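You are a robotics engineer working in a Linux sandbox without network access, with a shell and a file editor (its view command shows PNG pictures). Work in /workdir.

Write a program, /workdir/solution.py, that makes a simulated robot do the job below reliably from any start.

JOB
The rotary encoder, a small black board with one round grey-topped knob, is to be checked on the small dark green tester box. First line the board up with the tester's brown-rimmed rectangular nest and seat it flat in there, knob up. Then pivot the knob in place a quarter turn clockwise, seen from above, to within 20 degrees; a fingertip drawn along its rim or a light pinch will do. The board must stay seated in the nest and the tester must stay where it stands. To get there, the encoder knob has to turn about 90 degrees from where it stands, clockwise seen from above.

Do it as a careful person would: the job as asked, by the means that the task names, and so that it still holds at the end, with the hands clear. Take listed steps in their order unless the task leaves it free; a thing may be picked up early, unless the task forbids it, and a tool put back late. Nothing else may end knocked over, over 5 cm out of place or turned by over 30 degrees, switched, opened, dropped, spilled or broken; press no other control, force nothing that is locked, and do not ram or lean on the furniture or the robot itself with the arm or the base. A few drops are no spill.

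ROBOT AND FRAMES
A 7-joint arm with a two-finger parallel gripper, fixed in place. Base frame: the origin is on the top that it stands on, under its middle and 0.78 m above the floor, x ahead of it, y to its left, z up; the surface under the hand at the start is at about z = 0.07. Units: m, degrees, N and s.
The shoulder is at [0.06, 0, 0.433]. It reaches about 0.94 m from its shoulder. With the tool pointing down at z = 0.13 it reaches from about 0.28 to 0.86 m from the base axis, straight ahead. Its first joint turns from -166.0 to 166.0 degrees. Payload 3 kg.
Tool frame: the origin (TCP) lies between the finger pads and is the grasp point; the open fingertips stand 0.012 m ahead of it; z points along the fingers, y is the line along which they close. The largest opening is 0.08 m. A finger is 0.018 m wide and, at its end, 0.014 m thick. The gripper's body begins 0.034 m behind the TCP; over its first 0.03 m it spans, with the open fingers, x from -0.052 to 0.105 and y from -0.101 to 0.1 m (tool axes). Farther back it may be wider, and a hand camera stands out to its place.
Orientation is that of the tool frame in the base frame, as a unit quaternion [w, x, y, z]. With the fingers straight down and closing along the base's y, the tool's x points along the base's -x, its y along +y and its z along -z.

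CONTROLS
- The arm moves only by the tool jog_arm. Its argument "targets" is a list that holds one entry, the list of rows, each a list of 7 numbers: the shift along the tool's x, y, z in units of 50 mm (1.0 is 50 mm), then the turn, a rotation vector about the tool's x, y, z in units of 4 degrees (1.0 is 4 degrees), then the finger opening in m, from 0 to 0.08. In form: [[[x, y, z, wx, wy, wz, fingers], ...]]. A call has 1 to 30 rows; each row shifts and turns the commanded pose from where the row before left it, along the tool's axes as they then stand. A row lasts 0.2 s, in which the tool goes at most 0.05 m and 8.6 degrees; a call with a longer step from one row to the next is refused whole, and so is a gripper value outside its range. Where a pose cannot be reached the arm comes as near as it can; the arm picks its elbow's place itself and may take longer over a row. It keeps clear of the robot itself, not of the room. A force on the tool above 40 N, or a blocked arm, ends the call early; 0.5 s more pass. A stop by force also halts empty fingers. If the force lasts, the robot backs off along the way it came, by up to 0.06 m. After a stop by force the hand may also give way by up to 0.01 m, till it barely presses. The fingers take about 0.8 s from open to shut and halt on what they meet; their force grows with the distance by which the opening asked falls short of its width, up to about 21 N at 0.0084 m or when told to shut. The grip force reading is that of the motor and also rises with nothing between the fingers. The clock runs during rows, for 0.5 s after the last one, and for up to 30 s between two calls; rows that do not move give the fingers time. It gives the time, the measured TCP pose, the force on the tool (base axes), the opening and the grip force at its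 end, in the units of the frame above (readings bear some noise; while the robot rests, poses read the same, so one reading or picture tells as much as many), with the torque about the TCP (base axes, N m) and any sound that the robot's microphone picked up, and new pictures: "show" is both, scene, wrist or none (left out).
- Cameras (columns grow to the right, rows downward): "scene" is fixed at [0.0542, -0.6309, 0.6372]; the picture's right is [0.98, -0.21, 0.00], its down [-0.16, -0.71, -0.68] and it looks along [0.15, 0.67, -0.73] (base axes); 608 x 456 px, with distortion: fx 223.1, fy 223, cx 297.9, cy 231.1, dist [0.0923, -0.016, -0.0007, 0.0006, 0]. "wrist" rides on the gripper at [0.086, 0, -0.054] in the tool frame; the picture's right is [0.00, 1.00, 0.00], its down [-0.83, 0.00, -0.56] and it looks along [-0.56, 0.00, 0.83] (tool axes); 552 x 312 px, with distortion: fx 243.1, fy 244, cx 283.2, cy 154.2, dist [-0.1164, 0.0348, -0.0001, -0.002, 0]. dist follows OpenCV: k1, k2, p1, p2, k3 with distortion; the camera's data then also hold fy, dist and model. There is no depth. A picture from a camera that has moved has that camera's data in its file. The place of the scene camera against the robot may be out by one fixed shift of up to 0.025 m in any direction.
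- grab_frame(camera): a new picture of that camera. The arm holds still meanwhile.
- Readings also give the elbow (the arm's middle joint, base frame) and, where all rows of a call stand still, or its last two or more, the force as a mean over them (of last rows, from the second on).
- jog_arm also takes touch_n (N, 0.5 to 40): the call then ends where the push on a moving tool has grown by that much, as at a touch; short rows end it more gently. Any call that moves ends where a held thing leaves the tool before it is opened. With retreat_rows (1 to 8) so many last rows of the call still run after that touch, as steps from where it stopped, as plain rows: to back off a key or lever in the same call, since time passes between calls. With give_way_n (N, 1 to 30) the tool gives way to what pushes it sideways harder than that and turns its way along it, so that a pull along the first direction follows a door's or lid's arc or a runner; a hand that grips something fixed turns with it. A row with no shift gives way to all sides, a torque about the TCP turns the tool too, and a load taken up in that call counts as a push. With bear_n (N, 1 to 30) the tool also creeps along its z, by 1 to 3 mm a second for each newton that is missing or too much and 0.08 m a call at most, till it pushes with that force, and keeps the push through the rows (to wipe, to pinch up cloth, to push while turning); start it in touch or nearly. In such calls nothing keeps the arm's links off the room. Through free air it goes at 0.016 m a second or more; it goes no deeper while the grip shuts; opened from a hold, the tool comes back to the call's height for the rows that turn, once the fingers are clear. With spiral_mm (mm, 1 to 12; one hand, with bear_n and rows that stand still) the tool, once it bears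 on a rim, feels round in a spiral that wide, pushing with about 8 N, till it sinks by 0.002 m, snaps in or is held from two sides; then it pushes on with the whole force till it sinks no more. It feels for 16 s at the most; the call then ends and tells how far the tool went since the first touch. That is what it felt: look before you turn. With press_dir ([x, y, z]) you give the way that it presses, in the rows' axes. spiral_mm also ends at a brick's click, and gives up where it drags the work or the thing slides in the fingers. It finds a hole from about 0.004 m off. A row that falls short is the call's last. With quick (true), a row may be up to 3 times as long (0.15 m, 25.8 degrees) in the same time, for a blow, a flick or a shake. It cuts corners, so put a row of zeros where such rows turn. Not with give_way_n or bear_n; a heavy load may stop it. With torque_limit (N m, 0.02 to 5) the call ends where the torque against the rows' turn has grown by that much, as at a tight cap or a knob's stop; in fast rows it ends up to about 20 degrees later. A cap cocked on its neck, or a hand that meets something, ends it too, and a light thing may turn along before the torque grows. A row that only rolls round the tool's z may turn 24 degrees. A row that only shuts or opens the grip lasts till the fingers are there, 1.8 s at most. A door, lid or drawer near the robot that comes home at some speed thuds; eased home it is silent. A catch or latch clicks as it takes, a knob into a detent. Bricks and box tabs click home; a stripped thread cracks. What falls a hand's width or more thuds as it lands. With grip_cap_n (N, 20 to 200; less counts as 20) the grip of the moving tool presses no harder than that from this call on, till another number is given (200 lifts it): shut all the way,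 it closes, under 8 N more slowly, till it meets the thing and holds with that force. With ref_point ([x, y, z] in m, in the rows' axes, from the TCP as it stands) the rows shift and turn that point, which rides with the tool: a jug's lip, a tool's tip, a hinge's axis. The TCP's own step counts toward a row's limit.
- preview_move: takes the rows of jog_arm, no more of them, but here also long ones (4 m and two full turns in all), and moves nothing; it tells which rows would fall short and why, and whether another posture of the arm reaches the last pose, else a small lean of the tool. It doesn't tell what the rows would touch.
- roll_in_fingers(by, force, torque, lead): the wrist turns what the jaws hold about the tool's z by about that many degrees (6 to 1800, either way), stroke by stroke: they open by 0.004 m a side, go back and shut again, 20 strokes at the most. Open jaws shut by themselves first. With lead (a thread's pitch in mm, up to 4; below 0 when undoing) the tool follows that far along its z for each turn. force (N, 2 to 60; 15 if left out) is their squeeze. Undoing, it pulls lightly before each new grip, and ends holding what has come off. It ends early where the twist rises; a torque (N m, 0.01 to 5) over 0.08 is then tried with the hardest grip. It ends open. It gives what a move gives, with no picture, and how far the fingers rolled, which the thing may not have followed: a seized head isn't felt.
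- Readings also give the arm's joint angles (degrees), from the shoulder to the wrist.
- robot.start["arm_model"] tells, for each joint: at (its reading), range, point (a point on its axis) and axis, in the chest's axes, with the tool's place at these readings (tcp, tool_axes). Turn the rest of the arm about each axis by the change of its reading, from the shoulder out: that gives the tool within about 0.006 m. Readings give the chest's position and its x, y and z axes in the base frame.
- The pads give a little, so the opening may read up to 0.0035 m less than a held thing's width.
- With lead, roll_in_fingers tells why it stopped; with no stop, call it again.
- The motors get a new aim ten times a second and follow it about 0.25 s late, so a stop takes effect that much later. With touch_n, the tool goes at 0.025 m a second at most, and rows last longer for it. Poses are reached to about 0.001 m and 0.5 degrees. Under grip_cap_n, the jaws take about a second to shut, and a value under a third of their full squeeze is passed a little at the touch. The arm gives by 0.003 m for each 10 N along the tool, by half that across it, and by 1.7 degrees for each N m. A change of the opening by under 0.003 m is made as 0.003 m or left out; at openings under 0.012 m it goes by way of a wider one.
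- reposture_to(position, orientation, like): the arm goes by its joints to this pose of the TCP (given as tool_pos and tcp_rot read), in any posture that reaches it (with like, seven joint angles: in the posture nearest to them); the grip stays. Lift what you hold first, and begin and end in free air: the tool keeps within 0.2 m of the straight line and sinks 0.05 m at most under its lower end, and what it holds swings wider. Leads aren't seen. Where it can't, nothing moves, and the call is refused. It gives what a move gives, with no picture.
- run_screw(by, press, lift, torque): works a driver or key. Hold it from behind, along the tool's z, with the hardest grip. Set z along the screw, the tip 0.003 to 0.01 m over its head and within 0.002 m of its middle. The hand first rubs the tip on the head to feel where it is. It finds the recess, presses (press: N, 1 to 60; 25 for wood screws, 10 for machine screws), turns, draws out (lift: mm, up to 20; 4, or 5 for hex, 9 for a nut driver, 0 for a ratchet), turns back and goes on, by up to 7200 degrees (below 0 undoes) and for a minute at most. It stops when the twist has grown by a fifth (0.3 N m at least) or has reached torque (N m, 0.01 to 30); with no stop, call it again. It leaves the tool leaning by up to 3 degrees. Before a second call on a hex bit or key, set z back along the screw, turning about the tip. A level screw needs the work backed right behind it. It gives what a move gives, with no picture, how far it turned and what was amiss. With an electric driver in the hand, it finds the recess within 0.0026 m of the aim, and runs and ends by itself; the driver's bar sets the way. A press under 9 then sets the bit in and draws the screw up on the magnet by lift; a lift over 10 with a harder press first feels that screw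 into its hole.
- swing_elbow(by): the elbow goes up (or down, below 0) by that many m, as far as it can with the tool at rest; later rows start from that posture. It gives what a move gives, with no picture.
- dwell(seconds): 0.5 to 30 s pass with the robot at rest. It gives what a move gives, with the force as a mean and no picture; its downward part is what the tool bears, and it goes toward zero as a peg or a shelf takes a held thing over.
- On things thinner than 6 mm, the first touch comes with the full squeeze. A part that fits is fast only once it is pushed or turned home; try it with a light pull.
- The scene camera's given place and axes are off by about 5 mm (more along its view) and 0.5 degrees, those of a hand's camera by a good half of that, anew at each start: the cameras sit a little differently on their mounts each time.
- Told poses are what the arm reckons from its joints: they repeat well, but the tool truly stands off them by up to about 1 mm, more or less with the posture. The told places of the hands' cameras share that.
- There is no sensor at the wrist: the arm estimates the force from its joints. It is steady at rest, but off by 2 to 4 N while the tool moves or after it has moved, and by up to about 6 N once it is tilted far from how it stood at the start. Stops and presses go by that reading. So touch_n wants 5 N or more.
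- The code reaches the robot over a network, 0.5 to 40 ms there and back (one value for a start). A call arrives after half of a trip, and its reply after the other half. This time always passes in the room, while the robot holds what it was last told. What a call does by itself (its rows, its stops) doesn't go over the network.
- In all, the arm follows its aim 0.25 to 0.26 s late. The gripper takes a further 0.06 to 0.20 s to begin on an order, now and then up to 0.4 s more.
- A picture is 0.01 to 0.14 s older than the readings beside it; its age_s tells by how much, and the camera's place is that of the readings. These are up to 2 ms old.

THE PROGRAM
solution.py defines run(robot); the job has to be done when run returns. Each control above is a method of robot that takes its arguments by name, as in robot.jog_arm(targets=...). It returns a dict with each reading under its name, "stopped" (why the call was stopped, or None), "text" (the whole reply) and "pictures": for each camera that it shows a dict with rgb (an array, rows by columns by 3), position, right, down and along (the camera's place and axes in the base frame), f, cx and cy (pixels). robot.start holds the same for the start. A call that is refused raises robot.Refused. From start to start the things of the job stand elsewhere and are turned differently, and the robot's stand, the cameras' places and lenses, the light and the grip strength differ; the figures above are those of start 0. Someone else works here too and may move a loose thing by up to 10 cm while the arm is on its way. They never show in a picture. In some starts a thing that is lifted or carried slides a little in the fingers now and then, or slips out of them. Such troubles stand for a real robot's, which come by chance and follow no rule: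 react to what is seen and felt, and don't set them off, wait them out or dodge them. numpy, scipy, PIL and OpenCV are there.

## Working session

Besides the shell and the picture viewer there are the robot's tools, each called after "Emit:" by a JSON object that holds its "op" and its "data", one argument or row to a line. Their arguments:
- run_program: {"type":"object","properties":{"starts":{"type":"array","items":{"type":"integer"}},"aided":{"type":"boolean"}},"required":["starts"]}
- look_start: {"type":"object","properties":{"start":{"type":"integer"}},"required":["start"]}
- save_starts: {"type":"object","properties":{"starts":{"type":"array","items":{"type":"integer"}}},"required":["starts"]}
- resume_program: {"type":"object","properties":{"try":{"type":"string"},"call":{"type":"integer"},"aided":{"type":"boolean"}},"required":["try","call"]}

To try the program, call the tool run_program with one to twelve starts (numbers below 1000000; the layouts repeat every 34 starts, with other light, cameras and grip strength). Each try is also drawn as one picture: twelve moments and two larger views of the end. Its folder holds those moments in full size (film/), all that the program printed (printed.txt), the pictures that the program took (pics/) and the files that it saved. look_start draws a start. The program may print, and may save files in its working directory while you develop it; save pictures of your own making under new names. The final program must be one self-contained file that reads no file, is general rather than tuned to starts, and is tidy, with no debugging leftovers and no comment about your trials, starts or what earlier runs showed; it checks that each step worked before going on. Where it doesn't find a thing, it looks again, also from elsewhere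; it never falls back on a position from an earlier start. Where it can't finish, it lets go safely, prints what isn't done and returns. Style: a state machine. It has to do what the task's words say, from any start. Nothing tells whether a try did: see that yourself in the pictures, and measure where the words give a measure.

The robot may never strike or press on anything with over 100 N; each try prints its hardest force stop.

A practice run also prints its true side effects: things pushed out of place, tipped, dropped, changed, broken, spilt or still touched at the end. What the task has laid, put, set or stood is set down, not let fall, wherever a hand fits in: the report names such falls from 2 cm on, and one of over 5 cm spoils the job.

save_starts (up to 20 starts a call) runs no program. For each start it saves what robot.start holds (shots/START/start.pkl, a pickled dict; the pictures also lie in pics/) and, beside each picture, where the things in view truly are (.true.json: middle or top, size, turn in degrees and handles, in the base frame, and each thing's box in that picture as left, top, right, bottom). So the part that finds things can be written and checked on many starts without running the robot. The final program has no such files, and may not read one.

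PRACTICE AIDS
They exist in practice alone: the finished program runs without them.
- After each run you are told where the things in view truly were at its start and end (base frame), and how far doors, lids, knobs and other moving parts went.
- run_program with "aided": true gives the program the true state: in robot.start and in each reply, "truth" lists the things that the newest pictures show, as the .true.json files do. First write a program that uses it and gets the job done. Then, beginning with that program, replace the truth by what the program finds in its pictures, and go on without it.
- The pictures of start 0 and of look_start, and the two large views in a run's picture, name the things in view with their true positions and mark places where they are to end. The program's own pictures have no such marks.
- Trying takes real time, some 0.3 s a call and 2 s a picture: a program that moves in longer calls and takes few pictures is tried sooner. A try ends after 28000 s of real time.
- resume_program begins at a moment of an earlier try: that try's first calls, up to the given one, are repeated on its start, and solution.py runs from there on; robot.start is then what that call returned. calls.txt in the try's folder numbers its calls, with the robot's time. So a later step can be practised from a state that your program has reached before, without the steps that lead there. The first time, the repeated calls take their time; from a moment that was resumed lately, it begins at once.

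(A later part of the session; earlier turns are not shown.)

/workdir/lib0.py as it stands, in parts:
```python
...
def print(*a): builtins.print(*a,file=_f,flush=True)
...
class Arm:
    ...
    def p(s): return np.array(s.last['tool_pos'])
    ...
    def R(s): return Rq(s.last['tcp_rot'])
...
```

```bash
cd /workdir; grep -v '^ t' runs/006_start1/dbg.txt | sed -n '18,70p' | cut -c1-170; echo ======; sed -n '/^grip/,/^fine/p' runs/006_start5/dbg.txt | cut -c1-200;  sed -n '/^down/,/^cnt3/p' runs/006_start5/dbg.txt | cut -c1-200; grep -B3 '^down' runs/006_start*/dbg.txt | cut -c1-400; grep heard runs/006_start*/dbg.txt | cut -c1-60,200-400
```

```text
Ehi tcp [ 0.2675 -0.5308  0.2001] yaw -53.3 enc [0.268, -0.528, 0.077] -14.0 0 knob [0.267, -0.531, 0.093] 0.0 nest [0.345, -0.529, 0.09] -45.0
(33.11134196037202, 0, -14.0, -45.0)
e_hi tcp [ 0.2669 -0.5314  0.16  ] yaw -14.0 enc [0.268, -0.528, 0.077] -14.0 0 knob [0.267, -0.531, 0.093] 0.0 nest [0.345, -0.529, 0.09] -45.0
e_lo tcp [ 0.2667 -0.5308  0.1197] yaw -14.0 enc [0.268, -0.528, 0.077] -14.0 0 knob [0.267, -0.531, 0.093] 0.0 nest [0.345, -0.529, 0.09] -45.0
pre tcp [ 0.2669 -0.5314  0.0989] yaw -14.0 enc [0.268, -0.528, 0.077] -14.0 0 knob [0.267, -0.531, 0.093] 0.0 nest [0.345, -0.529, 0.09] -45.0
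grip tcp [ 0.2671 -0.5311  0.0989] yaw -14.0 enc [0.268, -0.528, 0.077] -14.0 0 knob [0.267, -0.531, 0.093] -0.0 nest [0.345, -0.529, 0.09] -45.0
lift tcp [ 0.2671 -0.5311  0.1346] yaw -14.0 enc [0.268, -0.528, 0.113] -14.0 0 knob [0.267, -0.531, 0.129] -0.0 nest [0.345, -0.529, 0.09] -45.0
hover tcp [ 0.3426 -0.531   0.145 ] yaw -45.0 enc [0.345, -0.528, 0.123] -44.0 0 knob [0.343, -0.531, 0.139] -0.0 nest [0.345, -0.529, 0.09] -45.0
hover2 tcp [ 0.3434 -0.5308  0.1278] yaw -45.0 enc [0.345, -0.529, 0.106] -44.0 0 knob [0.343, -0.531, 0.122] -0.0 nest [0.345, -0.529, 0.09] -45.0
fine
   cmd [ 0.34297 -0.53091  0.128  ] p [ 0.3434 -0.5307  0.1279]
   cmd [ 0.34327 -0.53091  0.128  ] p [ 0.3434 -0.5307  0.1279]
   cmd [ 0.34357 -0.53091  0.128  ] p [ 0.3434 -0.5307  0.1279]
   cmd [ 0.34387 -0.53091  0.128  ] p [ 0.3444 -0.5308  0.1277]
   cmd [ 0.34357 -0.53091  0.128  ] p [ 0.3443 -0.5309  0.1277]
   cmd [ 0.34327 -0.53091  0.128  ] p [ 0.3432 -0.531   0.1279]
   cmd [ 0.34297 -0.53091  0.128  ] p [ 0.3433 -0.531   0.1279]
   cmd [ 0.34267 -0.53091  0.128  ] p [ 0.3432 -0.531   0.1279]
   cmd [ 0.34267 -0.53061  0.128  ] p [ 0.3432 -0.5309  0.1279]
   cmd [ 0.34267 -0.53031  0.128  ] p [ 0.3433 -0.5309  0.1279]
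   cmd [ 0.34267 -0.53001  0.128  ] p [ 0.3431 -0.5299  0.1279]
   cmd [ 0.34267 -0.52971  0.128  ] p [ 0.3431 -0.53    0.1279]
   cmd [ 0.34267 -0.53001  0.128  ] p [ 0.343  -0.53    0.1279]
   cmd [ 0.34267 -0.53031  0.128  ] p [ 0.3431 -0.53    0.1279]
   cmd [ 0.34267 -0.53061  0.128  ] p [ 0.343  -0.5309  0.1276]
   cmd [ 0.34267 -0.53091  0.128  ] p [ 0.343  -0.5309  0.1276]
   cmd [ 0.34267 -0.53091  0.1283 ] p [ 0.343  -0.5309  0.1276]
   cmd [ 0.34267 -0.53091  0.1286 ] p [ 0.343  -0.5308  0.1287]
   cmd [ 0.34267 -0.53091  0.1289 ] p [ 0.343  -0.5308  0.1286]
   cmd [ 0.34267 -0.53091  0.1292 ] p [ 0.343  -0.5308  0.1287]
   cmd [ 0.34267 -0.53091  0.1289 ] p [ 0.343  -0.5308  0.1286]
   cmd [ 0.34267 -0.53091  0.1286 ] p [ 0.343  -0.5308  0.1286]
   cmd [ 0.34267 -0.53091  0.1283 ] p [ 0.343  -0.5308  0.1286]
   cmd [ 0.34267 -0.53091  0.128  ] p [ 0.3432 -0.531   0.1274]
down tcp [ 0.3428 -0.531   0.1193] yaw -45.0 enc [0.345, -0.529, 0.098] -44.0 0 knob [0.343, -0.531, 0.114] -0.0 nest [0.345, -0.529, 0.09] -45.0
open tcp [ 0.3428 -0.531   0.1193] yaw -45.0 enc [0.345, -0.529, 0.097] -45.0 0 knob [0.343, -0.531, 0.113] -0.0 nest [0.345, -0.529, 0.09] -45.0
seated tcp [ 0.3424 -0.5312  0.1444] yaw -45.0 enc [0.345, -0.529, 0.097] -45.0 0 knob [0.343, -0.531, 0.113] -0.0 nest [0.345, -0.529, 0.09] -45.0
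seated2 tcp [ 0.3426 -0.5309  0.1449] yaw 82.9 enc [0.345, -0.529, 0.097] -45.0 0 knob [0.343, -0.531, 0.113] -0.0 nest [0.345, -0.529, 0.09] -45.0
pinch tcp [ 0.3428 -0.5312  0.1186] yaw 82.9 enc [0.345, -0.529, 0.097] -44.0 0 knob [0.343, -0.531, 0.113] 0.0 nest [0.345, -0.529, 0.09] -45.0
cnt1 tcp [ 0.3429 -0.5309  0.1186] yaw 61.9 enc [0.346, -0.528, 0.097] -47.0 0 knob [0.343, -0.531, 0.113] 18.4 nest [0.345, -0.529, 0.09] -45.0
cnt2 tcp [ 0.3429 -0.5308  0.1183] yaw 43.9 enc [0.346, -0.528, 0.097] -48.0 0 knob [0.344, -0.53, 0.113] 34.8 nest [0.345, -0.529, 0.09] -45.0
cnt3 tcp [ 0.3427 -0.5308  0.1184] yaw 25.9 enc [0.346, -0.528, 0.097] -48.0 0 knob [0.343, -0.531, 0.113] 52.9 nest [0.345, -0.529, 0.09] -45.0
cnt4 tcp [ 0.3434 -0.5311  0.1183] yaw 7.9 enc [0.346, -0.529, 0.097] -45.0 0 knob [0.344, -0.531, 0.113] 73.8 nest [0.345, -0.529, 0.09] -45.0
cnt5 tcp [ 0.3426 -0.5312  0.1184] yaw -10.1 enc [0.346, -0.529, 0.097] -46.0 0 knob [0.343, -0.532, 0.113] 91.2 nest [0.345, -0.529, 0.09] -45.0
cnt6 tcp [ 0.3435 -0.5307  0.1183] yaw -28.1 enc [0.347, -0.529, 0.097] -46.0 0 knob [0.344, -0.531, 0.113] 109.3 nest [0.345, -0.529, 0.09] -45.0
cnt7 tcp [ 0.3429 -0.5306  0.1183] yaw -46.1 enc [0.346, -0.529, 0.097] -47.0 0 knob [0.343, -0.531, 0.113] 126.0 nest [0.345, -0.529, 0.09] -45.0
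cnt8 tcp [ 0.3428 -0.531   0.1185] yaw -64.1 enc [0.346, -0.53, 0.097] -45.0 0 knob [0.343, -0.532, 0.113] 145.5 nest [0.345, -0.529, 0.09] -45.0
cnt9 tcp [ 0.3435 -0.5307  0.1184] yaw -82.1 enc [0.346, -0.529, 0.097] -46.0 0 knob [0.344, -0.531, 0.113] 163.0 nest [0.345, -0.529, 0.09] -45.0
end tcp [ 0.3431 -0.5309  0.1437] yaw -82.1 enc [0.346, -0.529, 0.097] -46.0 0 knob [0.344, -0.532, 0.113] 163.0 nest [0.345, -0.529, 0.09] -45.0
======
grip tcp [ 0.1453 -0.5083  0.0982] yaw 54.0 enc [0.143, -0.507, 0.077] 54.0 0 knob [0.146, -0.509, 0.093] -0.0 nest [0.331, -0.515, 0.09] -45.0
 t 49.4 err [ 0.3  0.3 -0.7] [ 0.05 -0.1  -0.26] F [0.4, 0.6, 0.0] [-0.16, -0.08, -0.08] w 0.0137 28.0 q [-100.1, 29.2, 16.7, 131.8, -22.2, 21.7, -118.8] el [0.0439, -0.2241, 0.6701] {}
lift tcp [ 0.1453 -0.5077  0.1343] yaw 54.0 enc [0.143, -0.506, 0.114] 54.0 0 knob [0.146, -0.508, 0.129] -0.0 nest [0.331, -0.515, 0.09] -45.0
 t 53.0 err [0.8 0.2 0.1] [ 0.11 -0.04 -0.33] F [-0.5, 0.6, -0.1] [-0.15, -0.09, -0.1] w 0.0137 27.8 q [-62.4, 33.1, 0.0, 119.0, -0.1, 27.9, -17.7] el [0.1721, -0.214, 0.6529] {}
hover tcp [ 0.3295 -0.5167  0.1451] yaw -45.0 enc [0.331, -0.512, 0.124] -45.0 0 knob [0.329, -0.514, 0.14] -0.0 nest [0.331, -0.515, 0.09] -45.0
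 t 53.9 err [ 0.5  0.4 -0.3] [0.04 0.11 0.03] F [0.3, 1.0, -0.2] [-0.1, 0.01, 0.05] w 0.0137 28.2 q [-62.3, 35.4, -0.1, 118.2, 0.1, 26.3, -17.5] el [0.176, -0.222, 0.643] {}
hover2 tcp [ 0.3292 -0.5165  0.1277] yaw -45.0 enc [0.331, -0.512, 0.107] -45.0 0 knob [0.329, -0.514, 0.123] -0.0 nest [0.331, -0.515, 0.09] -45.0
fine
down tcp [ 0.3292 -0.5166  0.1221] yaw -45.0 enc [0.331, -0.512, 0.101] -46.0 0 knob [0.329, -0.514, 0.117] -0.7 nest [0.331, -0.515, 0.09] -45.0
 t 73.4 err [0.  0.1 0. ] [0. 0. 0.] F [-0.5, -0.4, 0.7] [-0.03, -0.11, -0.05] w 0.0297 0.0 q [-62.2, 36.3, -0.2, 117.9, 0.1, 25.9, -17.5] el [0.178, -0.2239, 0.6391] {'mean force': [-0.36, -0.4, 0.94
open tcp [ 0.3292 -0.5165  0.1221] yaw -45.0 enc [0.339, -0.52, 0.102] -67.0 80 knob [0.349, -0.532, 0.105] -0.7 nest [0.331, -0.515, 0.09] -45.0
 t 74.5 err [ 0.3  0.3 -0.6] [0.   0.   0.03] F [0.0, 0.5, 0.2] [-0.08, -0.06, -0.03] w 0.0297 0.1 q [-62.2, 32.9, -0.3, 119.0, 0.3, 28.1, -17.6] el [0.172, -0.2131, 0.6543] {}
seated tcp [ 0.3295 -0.5163  0.1465] yaw -45.0 enc [0.34, -0.521, 0.102] 140.0 102 knob [0.35, -0.534, 0.099] -0.7 nest [0.331, -0.515, 0.09] -45.0
 t 78.8 err [ 0.4  0.6 -0.7] [ 0.09  0.08 -0.6 ] F [-0.1, -0.1, -0.9] [-0.17, -0.07, -0.09] w 0.0297 0.1 q [-87.7, 36.2, 24.0, 118.0, -27.7, 31.1, -127.5] el [0.1029, -0.246, 0.644] {}
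seated2 tcp [ 0.3296 -0.516   0.1464] yaw 83.2 enc [0.34, -0.521, 0.102] 140.0 102 knob [0.35, -0.534, 0.099] -0.7 nest [0.331, -0.515, 0.09] -45.0
 t 80.2 err [-2.3 -0.4  3.7] [-0.39  0.27 -0.11] F [-7.8, 3.6, 9.9] [-0.1, 0.11, -0.13] w 0.0311 3.7 q [-84.3, 42.0, 22.0, 111.1, -28.8, 32.3, -126.1] el [0.117, -0.2641, 0.617] {}
 t 81.1 err [-2.4 -0.8  3.2] [-0.16  0.01 -0.11] F [-6.9, 4.1, 9.9] [-0.06, -0.02, -0.05] w 0.0134 3.4 q [-84.4, 42.2, 22.1, 111.1, -28.6, 32.3, -126.2] el [0.1171, -0.264, 0.6157] {'mean force': [-7.
pinch tcp [ 0.3476 -0.5348  0.1222] yaw 83.2 enc [0.353, -0.524, 0.104] 81.0 105 knob [0.361, -0.536, 0.099] 12.6 nest [0.336, -0.518, 0.09] -43.0
 t 82.8 err [-1.   0.   1.6] [-0.1  -0.06 -0.18] F [-4.5, 2.9, 6.7] [-0.01, -0.08, 0.02] w 0.0123 0.4 q [-80.5, 41.4, 18.2, 111.3, -23.5, 31.0, -108.5] el [0.13, -0.2599, 0.6181] {}
 t 85.0 err [-1.3  0.1  1.6] [ 0.06 -0.1  -0.18] F [0.2, -0.5, -0.9] [0.01, 0.0, 0.09] w 0.0602 0.1 q [-80.6, 41.3, 18.2, 111.5, -23.6, 30.7, -108.5] el [0.1289, -0.2599, 0.619] {'mean force': [-0.16,
cnt1 tcp [ 0.3487 -0.5339  0.1206] yaw 62.2 enc [0.404, -0.488, 0.077] 129.0 0 knob [0.406, -0.486, 0.093] 33.6 nest [0.337, -0.518, 0.09] -43.0
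 t 86.1 err [-1.3  0.2  1.5] [ 0.06 -0.1  -0.18] F [0.1, -0.7, -0.9] [0.04, 0.0, 0.08] w 0.0115 0.0 q [-80.6, 41.3, 18.2, 111.5, -23.6, 30.7, -108.5] el [0.1289, -0.2599, 0.619] {'mean force': [0.2, -
 t 87.6 err [-0.1  0.   0.1] [ 0.19 -0.17 -0.28] F [-0.7, 0.0, 1.0] [-0.07, -0.21, -0.01] w 0.0115 0.0 q [-77.0, 40.8, 14.8, 111.7, -19.2, 29.8, -93.4] el [0.141, -0.2548, 0.6199] {}
 t 88.7 err [0.  0.1 0.1] [ 0.19 -0.17 -0.28] F [-0.7, 0.2, 1.0] [-0.08, -0.22, -0.02] w 0.0594 0.1 q [-77.0, 40.8, 14.8, 111.7, -19.2, 29.8, -93.4] el [0.141, -0.2548, 0.6199] {'mean force': [-0.69, 
cnt2 tcp [ 0.35   -0.5339  0.1191] yaw 44.2 enc [0.404, -0.488, 0.077] 129.0 0 knob [0.406, -0.486, 0.093] 33.6 nest [0.337, -0.518, 0.09] -43.0
 t 90.0 err [0.  0.1 0.1] [ 0.19 -0.17 -0.28] F [-0.7, 0.0, 0.8] [-0.06, -0.21, -0.01] w 0.0123 0.1 q [-77.0, 40.8, 14.8, 111.7, -19.2, 29.7, -93.4] el [0.141, -0.2548, 0.6199] {'mean force': [-0.72, 
 t 91.5 err [-0.5 -0.3 -0.1] [0.11 0.03 0.  ] F [-0.8, -0.7, 0.9] [-0.04, -0.11, -0.07] w 0.0123 0.1 q [-73.2, 40.2, 11.1, 111.9, -14.7, 29.2, -78.0] el [0.1521, -0.25, 0.6219] {}
 t 92.7 err [-0.2 -0.1 -0.1] [0.11 0.03 0.  ] F [-0.7, -0.4, 0.6] [-0.05, -0.13, -0.03] w 0.0599 0.1 q [-73.1, 40.2, 11.1, 111.9, -14.7, 29.1, -78.0] el [0.1521, -0.25, 0.6219] {'mean force': [-0.65, 
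cnt3 tcp [ 0.3498 -0.5341  0.1189] yaw 26.2 enc [0.404, -0.488, 0.077] 129.0 0 knob [0.406, -0.486, 0.093] 33.6 nest [0.337, -0.518, 0.09] -43.0
runs/006_start1/dbg.txt- t 69.7 err [ 0.5 -0.1 -0.6] [ 0.04  0.11 -0.33] F [-0.6, -0.6, -0.6] [-0.08, -0.13, 0.17] w 0.0135 37.3 q [-31.5, 43.4, -29.8, 111.8, 36.9, 34.7, -41.1] el [0.2681, -0.176, 0.6132] {}
runs/006_start1/dbg.txt-   cmd [ 0.34267 -0.53091  0.128  ] p [ 0.3432 -0.531   0.1274]
runs/006_start1/dbg.txt- t 71.3 err [ 0.1 -0.1 -0.1] [-0.02  0.26  0.13] F [0.0, -0.7, 0.1] [-0.06, -0.12, 0.16] w 0.0135 36.8 q [-32.0, 44.4, -29.2, 111.4, 37.5, 34.1, -41.1] el [0.2698, -0.178, 0.608] {}
runs/006_start1/dbg.txt:down tcp [ 0.3428 -0.531   0.1193] yaw -45.0 enc [0.345, -0.529, 0.098] -44.0 0 knob [0.343, -0.531, 0.114] -0.0 nest [0.345, -0.529, 0.09] -45.0
--
runs/006_start5/dbg.txt-   cmd [ 0.32867 -0.51691  0.128  ] p [ 0.3292 -0.5161  0.1281]
runs/006_start5/dbg.txt-STOP stopped in row 5: the force on the tool changed by as much as was asked; the commanded pose now lies on the row's line, as far along as the tool got
runs/006_start5/dbg.txt- t 72.5 err [0. 0. 0.] [0. 0. 0.] F [-0.4, -0.5, 1.7] [-0.02, -0.06, -0.05] w 0.0137 27.5 q [-62.2, 36.3, -0.2, 117.9, 0.1, 25.8, -17.5] el [0.178, -0.2239, 0.6391] {'heard': 'click', 'stopped in row 5': "the force on the tool changed by as much as was asked; the commanded pose now lies on the row's line, as far along as the tool got"}
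runs/006_start5/dbg.txt:down tcp [ 0.3292 -0.5166  0.1221] yaw -45.0 enc [0.331, -0.512, 0.101] -46.0 0 knob [0.329, -0.514, 0.117] -0.7 nest [0.331, -0.515, 0.09] -45.0
--
runs/006_start9/dbg.txt-   cmd [ 0.35167 -0.53991  0.128  ] p [ 0.3513 -0.5406  0.1274]
runs/006_start9/dbg.txt-STOP stopped in row 5: the force on the tool changed by as much as was asked; the commanded pose now lies on the row's line, as far along as the tool got
runs/006_start9/dbg.txt- t 73.6 err [0. 0. 0.] [0. 0. 0.] F [0.7, 2.6, 3.0] [-0.12, 0.17, 0.16] w 0.0139 23.8 q [-81.7, 42.5, 19.6, 109.6, -25.3, 32.1, -0.4] el [0.1259, -0.2639, 0.6142] {'heard': 'click', 'stopped in row 5': "the force on the tool changed by as much as was asked; the commanded pose now lies on the row's line, as far along as the tool got"}
runs/006_start9/dbg.txt:down tcp [ 0.352  -0.5414  0.1213] yaw -45.0 enc [0.354, -0.54, 0.101] -45.0 0 knob [0.352, -0.542, 0.117] -0.3 nest [0.354, -0.538, 0.09] -45.0
runs/006_start5/dbg.txt: t 72.5 err [0. 0. 0.] [0. 0. 0.] F 'click', 'stopped in row 5': "the force on the tool changed by as much as was asked; the commanded pose now lies on the row's line, as far along as the tool got"}
runs/006_start9/dbg.txt: t 73.6 err [0. 0. 0.] [0. 0. 0.] F lick', 'stopped in row 5': "the force on the tool changed by as much as was asked; the commanded pose now lies on the row's line, as far along as the tool got"}
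```

```bash
cd /workdir; cat > crops.py <<'E'
import pickle,sys,cv2,numpy as np
# crops.py out cx cy h size cols run:tag[,tag] ...
out,cx,cy,h,z,cols=sys.argv[1],*map(int,sys.argv[2:7])
ims=[]
for a in sys.argv[7:]:
    r,tags=a.split(':'); L=pickle.load(open(f'runs/{r}/log.pkl','rb'))
    for l in L:
        if l['tag'] in tags.split(','):
            c=cv2.getRectSubPix(np.ascontiguousarray(l['pic']['rgb'][:,:,::-1]),(2*h,2*h),(cx,cy))
            c=cv2.resize((255*(c/255.)**0.7).astype(np.uint8),(z,z),interpolation=cv2.INTER_CUBIC)
            cv2.putText(c,r[-7:]+' '+l['tag'],(5,20),0,0.6,(0,255,255),2); ims.append(c)
while len(ims)%cols: ims.append(ims[0]*0)
cv2.imwrite(out,np.vstack([np.hstack(ims[k:k+cols]) for k in range(0,len(ims),cols)]))
E
python3 crops.py view/z.png 283 212 70 400 4 006_start1:grip,lift,hover,down 006_start5:grip,lift,hover,down 006_start9:grip,lift,hover,down
```

```text
(no output)
```

View /workdir/view/z.png

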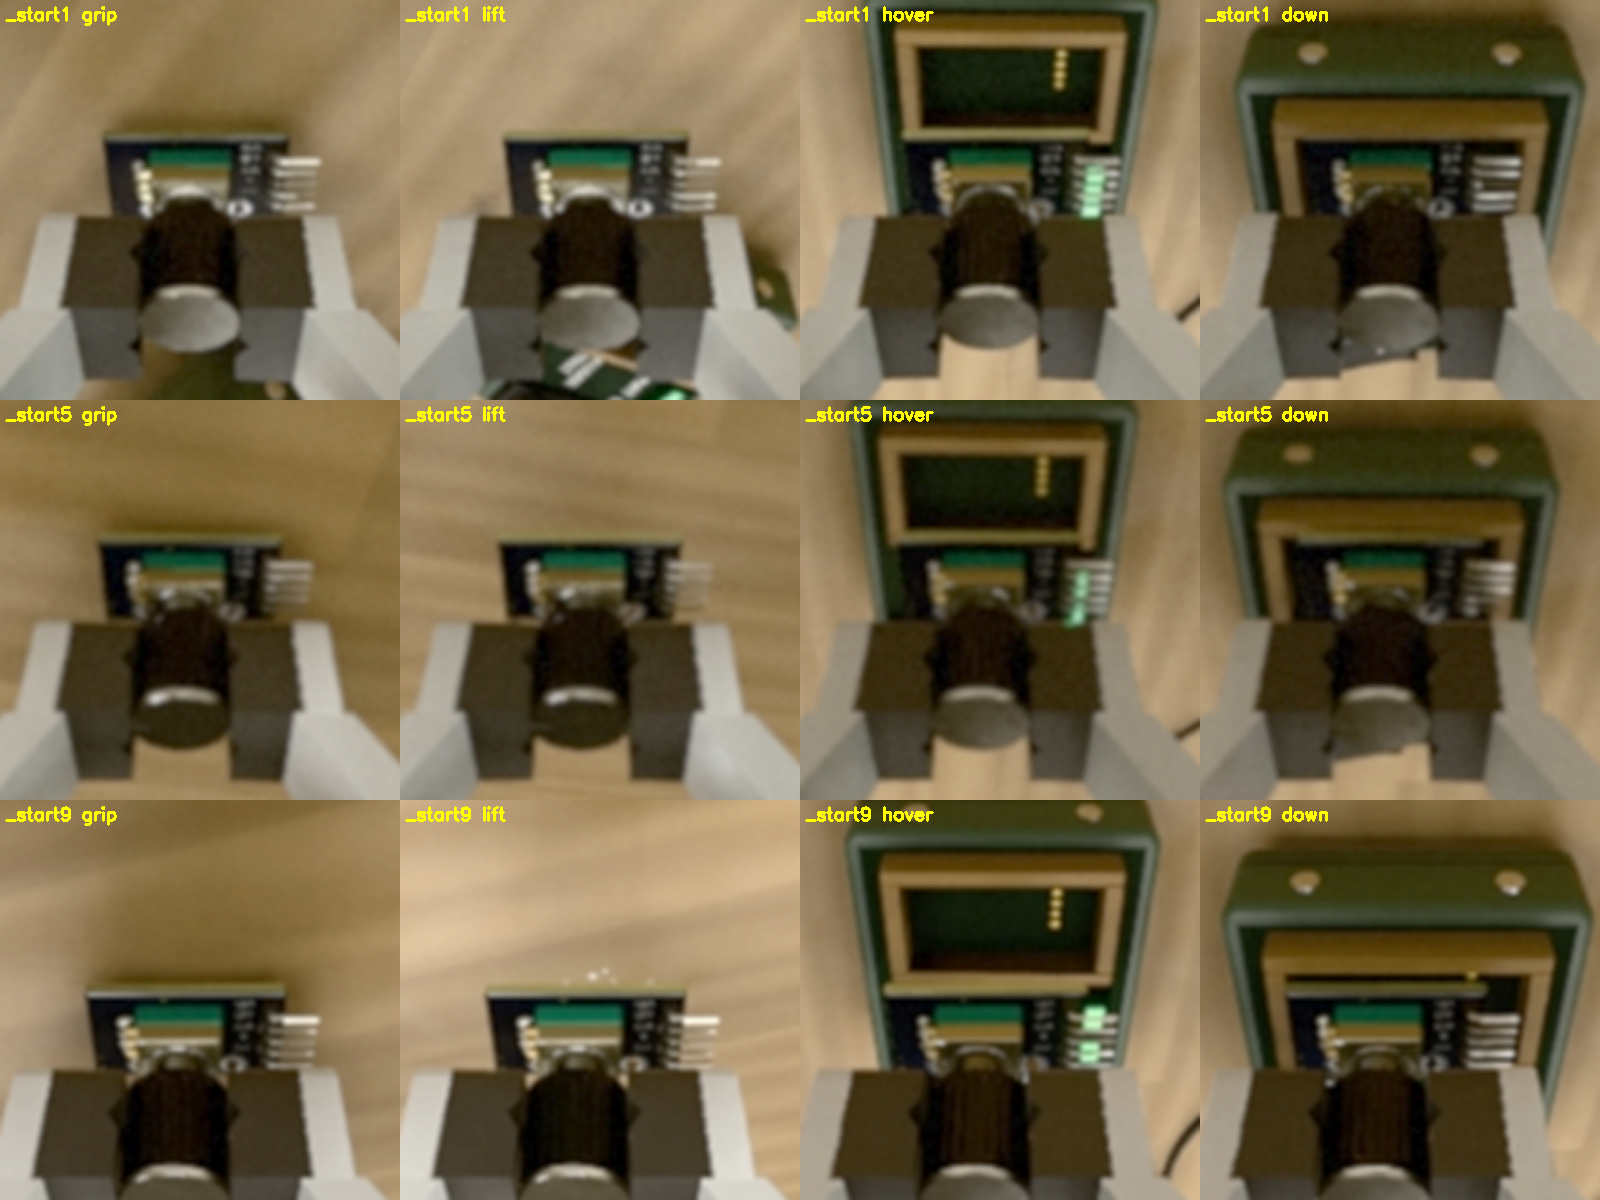

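```bash
cd /workdir; python3 - <<'E'
import pickle,numpy as np
from scipy.spatial.transform import Rotation as Rot
np.set_printoptions(suppress=True,precision=4,linewidth=200)
for i in range(34):
    s=pickle.load(open(f'shots/{i}/start.pkl','rb')); q=s['tcp_rot']; R=Rot.from_quat([*q[1:],q[0]]).as_matrix(); p=s['pictures']['wrist']
    print(i,R.T@(p['position']-np.array(s['tool_pos'])),R.T@p['along'],R.T@p['right'],p['f'],p['cx'],p['cy'],p['dist'][:2],p['rgb'].shape[:2],s['joint angles'])
E
```

```text
0 [ 0.0855  0.001  -0.054 ] [-0.5628  0.0011  0.8266] [ 0.0016  1.     -0.0002] 243.1 283.2 154.2 [-0.1164  0.0348] (312, 552) [1.8, -22.3, -39.5, 141.0, -16.6, 57.7, -26.5]
1 [ 0.0856 -0.0012 -0.0542] [-0.56   -0.0003  0.8286] [-0.0006  1.     -0.    ] 243.1 283.2 154.2 [-0.1164  0.0348] (312, 552) [-10.3, -21.3, -14.1, 146.1, -6.1, 54.9, -19.8]
2 [ 0.0853  0.0004 -0.0541] [-0.5629  0.0003  0.8264] [0.0012 1.     0.0005] 243.1 283.2 154.2 [-0.1164  0.0348] (312, 552) [-96.3, -13.5, -0.3, 142.4, 0.1, 51.1, -96.7]
3 [ 0.0851  0.     -0.054 ] [-0.5633 -0.0005  0.8262] [0.0003 1.     0.0008] 243.1 283.2 154.2 [-0.1164  0.0348] (312, 552) [-66.5, -25.0, -1.5, 153.1, -0.8, 51.9, -67.3]
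4 [ 0.0863  0.0013 -0.054 ] [-0.563  -0.0015  0.8264] [-0.0019  1.      0.0005] 243.1 283.2 154.2 [-0.1164  0.0348] (312, 552) [-53.8, -19.2, -0.2, 152.2, -0.1, 47.0, -54.0]
5 [ 0.0863 -0.0012 -0.0541] [-0.5642  0.0002  0.8256] [-0.0001  1.     -0.0002] 243.1 283.2 154.2 [-0.1164  0.0348] (312, 552) [-63.2, -21.2, -1.1, 148.4, -0.2, 52.6, -63.9]
6 [ 0.087  -0.0012 -0.0541] [-0.5616  0.0002  0.8274] [0.0015 1.     0.0008] 243.1 283.2 154.2 [-0.1164  0.0348] (312, 552) [-64.8, -14.5, -0.1, 136.5, -0.1, 58.0, -64.9]
7 [ 0.0868 -0.001  -0.0538] [-0.5614  0.0011  0.8276] [-0.0006  1.     -0.0017] 243.1 283.2 154.2 [-0.1164  0.0348] (312, 552) [-99.1, 0.2, -0.4, 126.7, 0.0, 53.2, -99.5]
8 [ 0.0864  0.001  -0.0543] [-0.563   0.0003  0.8265] [-0.001  1.    -0.001] 243.1 283.2 154.2 [-0.1164  0.0348] (312, 552) [-28.2, -28.7, -1.1, 158.2, -0.8, 50.4, -28.7]
9 [ 0.087   0.0015 -0.0542] [-0.561  -0.0008  0.8278] [-0.0011  1.      0.0003] 243.1 283.2 154.2 [-0.1164  0.0348] (312, 552) [-115.5, -3.8, -0.5, 124.1, -0.1, 59.7, -116.1]
10 [ 0.0877 -0.0004 -0.054 ] [-0.5623 -0.0011  0.8269] [-0.0005  1.      0.0011] 243.1 283.2 154.2 [-0.1164  0.0348] (312, 552) [-124.1, 0.9, -1.2, 123.8, 0.1, 55.2, -125.3]
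11 [ 0.085   0.0001 -0.0539] [-0.5634 -0.0001  0.8263] [0.0006 1.     0.0007] 243.1 283.2 154.2 [-0.1164  0.0348] (312, 552) [-52.9, -10.9, -0.3, 142.3, -0.1, 48.6, -53.2]
12 [ 0.085   0.0004 -0.054 ] [-0.5623 -0.0005  0.8269] [0.0004 1.     0.0009] 243.1 283.2 154.2 [-0.1164  0.0348] (312, 552) [2.8, -24.7, -41.2, 136.9, -17.9, 63.3, -27.4]
13 [ 0.0852  0.0002 -0.0541] [-0.5629 -0.0006  0.8265] [0.0006 1.     0.0012] 243.1 283.2 154.2 [-0.1164  0.0348] (312, 552) [-52.4, -14.7, -1.3, 142.7, -0.4, 52.0, -53.4]
14 [ 0.087   0.001  -0.0543] [-0.5609 -0.0011  0.8279] [0.     1.     0.0012] 243.1 283.2 154.2 [-0.1164  0.0348] (312, 552) [-38.3, -13.6, -0.8, 146.9, -0.2, 46.8, -38.9]
15 [ 0.0848  0.0003 -0.054 ] [-0.5595  0.001   0.8289] [ 0.0005  1.     -0.0008] 243.1 283.2 154.2 [-0.1164  0.0348] (312, 552) [-87.1, -29.5, 0.0, 150.7, 0.0, 58.8, -87.1]
16 [ 0.0877  0.0001 -0.054 ] [-0.5611 -0.0012  0.8277] [-0.0001  1.      0.0014] 243.1 283.2 154.2 [-0.1164  0.0348] (312, 552) [-53.2, -3.9, -0.6, 134.3, -0.1, 49.7, -53.7]
17 [ 0.0855  0.0011 -0.054 ] [-0.5624 -0.0012  0.8268] [-0.0022  1.      0.    ] 243.1 283.2 154.2 [-0.1164  0.0348] (312, 552) [-118.0, -20.5, -0.7, 145.4, -0.3, 55.1, -118.4]
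18 [ 0.0848  0.0004 -0.0541] [-0.5628 -0.0007  0.8266] [-0.0007  1.      0.0004] 243.1 283.2 154.2 [-0.1164  0.0348] (312, 552) [-87.4, -6.2, -1.1, 125.5, -0.1, 60.7, -88.4]
19 [ 0.0877  0.0006 -0.0538] [-0.5634 -0.0002  0.8262] [0.0008 1.     0.0007] 243.1 283.2 154.2 [-0.1164  0.0348] (312, 552) [-85.3, -10.8, -0.4, 132.6, -0.1, 58.3, -85.7]
20 [ 0.0868  0.0009 -0.0543] [-0.5624 -0.0001  0.8269] [-0.0003  1.     -0.0001] 243.1 283.2 154.2 [-0.1164  0.0348] (312, 552) [-100.8, -0.2, -1.2, 116.0, 0.0, 64.1, -102.0]
21 [ 0.0856 -0.0007 -0.0542] [-0.5623  0.0011  0.827 ] [-0.0012  1.     -0.0021] 243.1 283.2 154.2 [-0.1164  0.0348] (312, 552) [-79.1, -11.9, -0.6, 131.0, -0.1, 60.9, -79.6]
22 [ 0.0876 -0.001  -0.0539] [-0.5624 -0.0008  0.8268] [-0.0008  1.      0.0004] 243.1 283.2 154.2 [-0.1164  0.0348] (312, 552) [-82.9, -26.8, -0.8, 151.0, -0.4, 55.8, -83.4]
23 [ 0.0858 -0.001  -0.0542] [-0.5634  0.0015  0.8262] [ 0.001   1.     -0.0012] 243.1 283.2 154.2 [-0.1164  0.0348] (312, 552) [-95.4, 5.2, -1.1, 119.7, 0.2, 55.2, -96.5]
24 [ 0.0854  0.0006 -0.0541] [-0.5616 -0.0006  0.8273] [-0.0006  1.      0.0003] 243.1 283.2 154.2 [-0.1164  0.0348] (312, 552) [4.2, -18.3, -30.7, 144.8, -11.8, 51.7, -17.9]
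25 [ 0.0868 -0.0013 -0.0543] [-0.5626  0.0008  0.8268] [ 0.0001  1.     -0.0008] 243.1 283.2 154.2 [-0.1164  0.0348] (312, 552) [-88.5, -4.0, -1.4, 120.9, -0.1, 63.1, -89.8]
26 [ 0.087  -0.0007 -0.054 ] [-0.5623 -0.0005  0.8268] [0.0001 1.     0.0007] 243.1 283.2 154.2 [-0.1164  0.0348] (312, 552) [-103.1, -16.1, -0.5, 140.8, -0.2, 55.3, -103.5]
27 [ 0.0872 -0.0008 -0.0543] [-0.5613 -0.0013  0.8275] [-0.0002  1.      0.0015] 243.1 283.2 154.2 [-0.1164  0.0348] (312, 552) [23.0, -32.6, -64.3, 134.8, -32.6, 64.6, -22.1]
28 [ 0.0874 -0.0003 -0.0541] [-0.5617  0.0007  0.8273] [0.0012 1.     0.0001] 243.1 283.2 154.2 [-0.1164  0.0348] (312, 552) [-89.0, -13.3, -0.5, 146.4, 0.0, 46.9, -89.0]
29 [ 0.0854 -0.001  -0.0542] [-0.5637  0.0013  0.8259] [ 0.0009  1.     -0.001 ] 243.1 283.2 154.2 [-0.1164  0.0348] (312, 552) [-84.9, -0.8, -0.7, 126.7, 0.1, 54.3, -85.6]
30 [ 0.0877  0.0015 -0.0534] [-0.5619  0.0006  0.8272] [ 0.0003  1.     -0.0006] 243.1 283.2 154.2 [-0.1164  0.0348] (312, 552) [21.2, -30.7, -58.9, 138.9, -29.9, 61.6, -18.6]
31 [ 0.0862  0.0008 -0.0538] [-0.5633  0.0003  0.8263] [0.0011 1.     0.0005] 243.1 283.2 154.2 [-0.1164  0.0348] (312, 552) [-94.4, -5.9, -0.4, 132.1, -0.2, 53.8, -94.7]
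32 [ 0.0857 -0.0012 -0.0541] [-0.5612  0.001   0.8277] [ 0.0006  1.     -0.0008] 243.1 283.2 154.2 [-0.1164  0.0348] (312, 552) [4.6, -18.3, -30.8, 144.9, -11.8, 51.6, -17.4]
33 [ 0.0867 -0.001  -0.054 ] [-0.5624 -0.0007  0.8269] [0.0006 1.     0.0012] 243.1 283.2 154.2 [-0.1164  0.0348] (312, 552) [-0.7, -24.6, -43.1, 137.9, -18.8, 61.9, -32.1]
```

```bash
cd /workdir; python3 crops.py view/z.png 283 205 50 400 4 006_start1:E 006_start5:E
```

```text
(no output)
```

View /workdir/view/z.png

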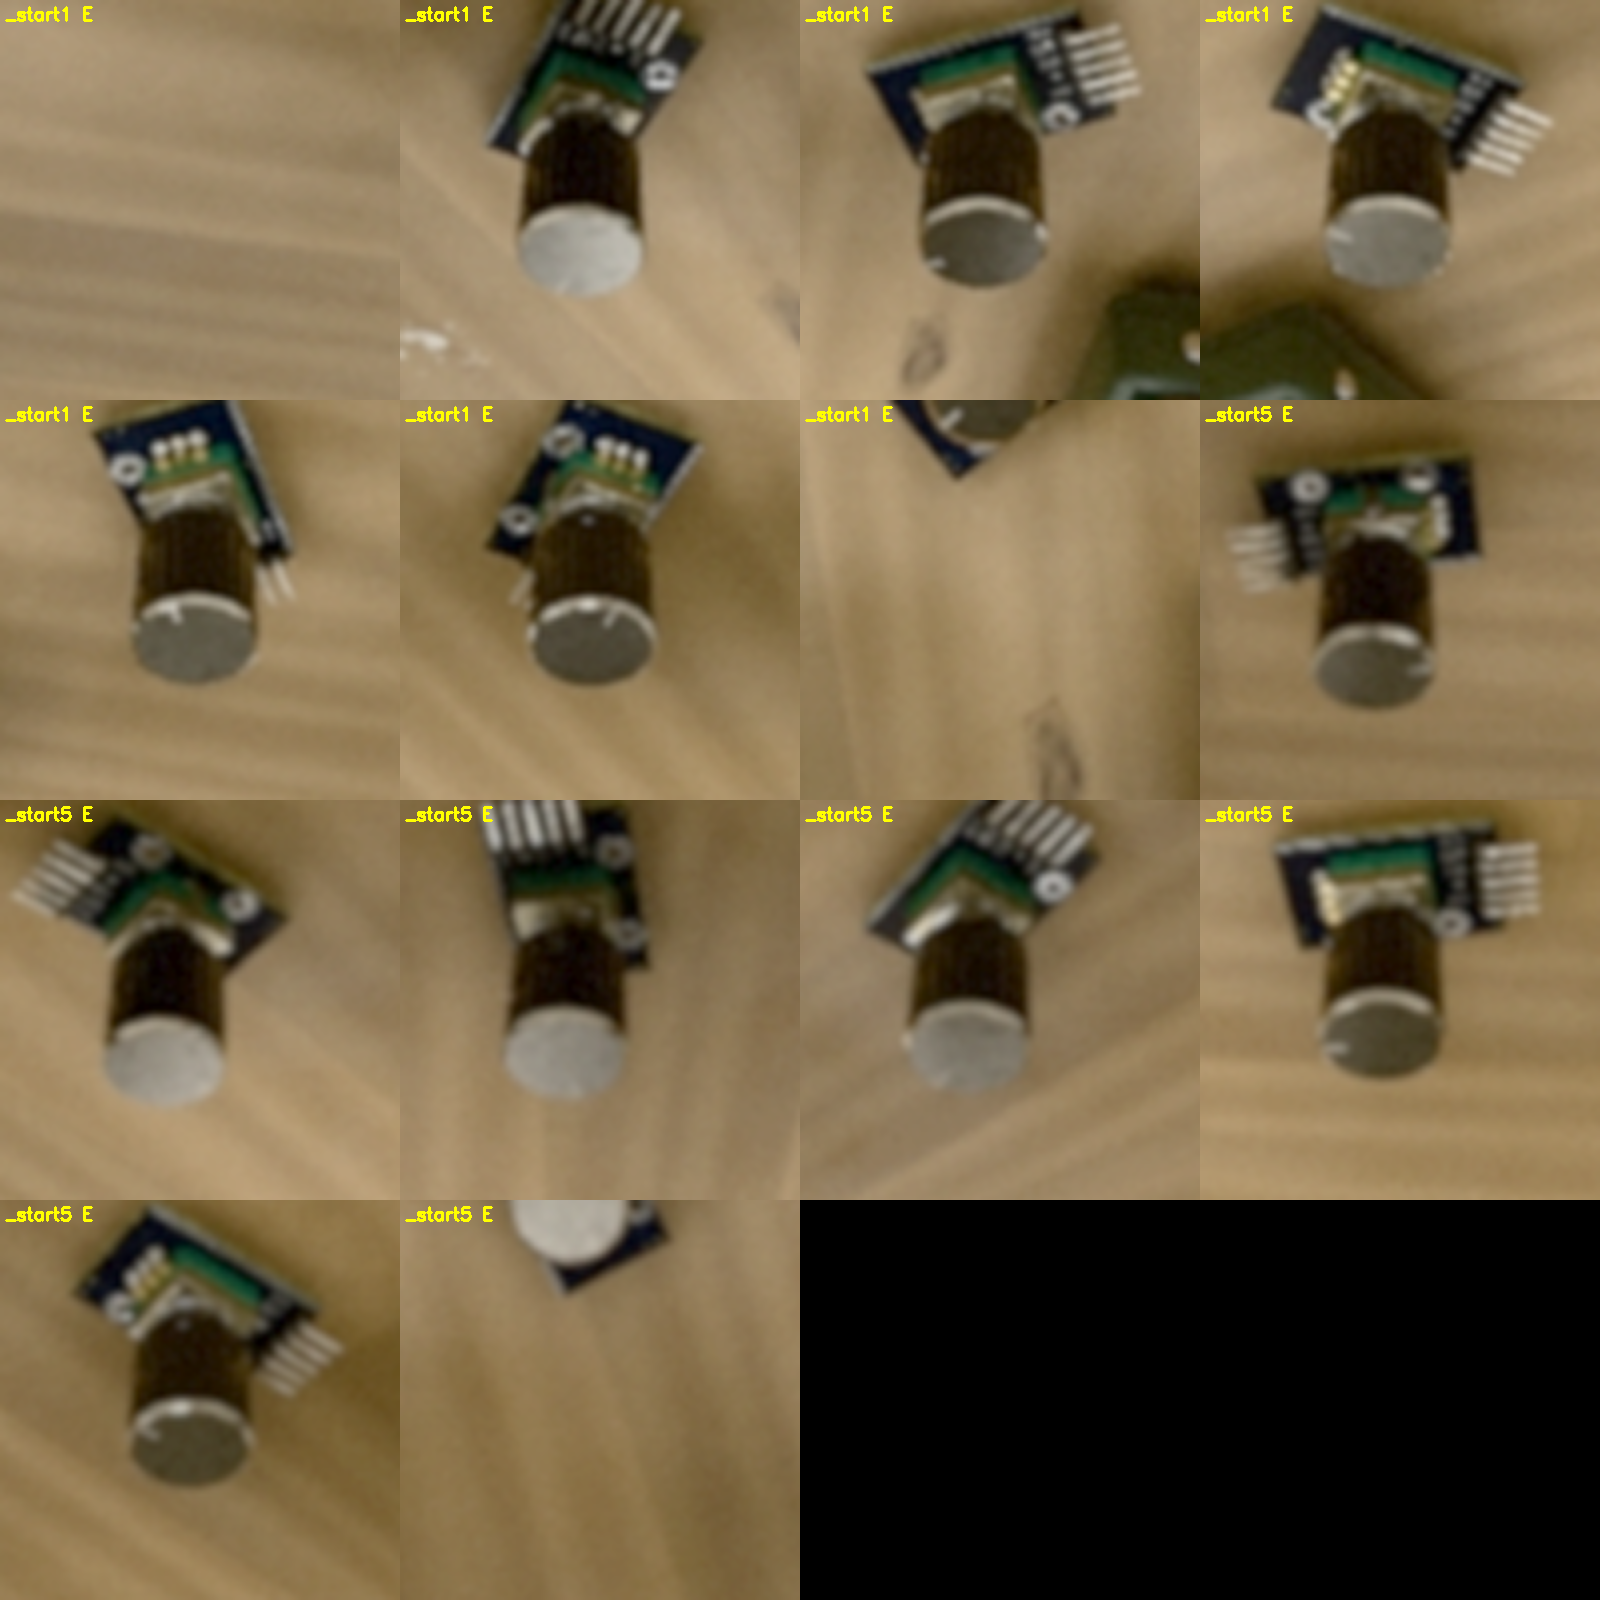

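```bash
cd /workdir; python3 - <<'E'
import pickle,cv2,numpy as np
ims=[]
for r,tag in (('006_start1','Ehi'),('006_start1','seated'),('006_start9','Ehi')):
    L=pickle.load(open(f'runs/{r}/log.pkl','rb')); l=[l for l in L if l['tag']==tag][0]
    c=l['pic']['rgb'][200:312,120:440,::-1]
    c=cv2.resize((255*(c/255.)**0.6).astype(np.uint8),None,fx=5,fy=5,interpolation=cv2.INTER_CUBIC)
    for u in range(120,440,20): cv2.putText(c,str(u),((u-120)*5,12),0,0.4,(0,0,255),1); cv2.line(c,((u-120)*5+2,0),((u-120)*5+2,20),(0,0,255))
    for v in range(220,312,20): cv2.putText(c,str(v),(0,(v-200)*5),0,0.4,(0,0,255),1); cv2.line(c,(0,(v-200)*5+2),(30,(v-200)*5+2),(0,0,255))
    ims.append(c); print(l['last']['gripper_width'])
cv2.imwrite('view/z.png',np.vstack(ims))
E
```

```text
0.0801
0.0297
0.08
```

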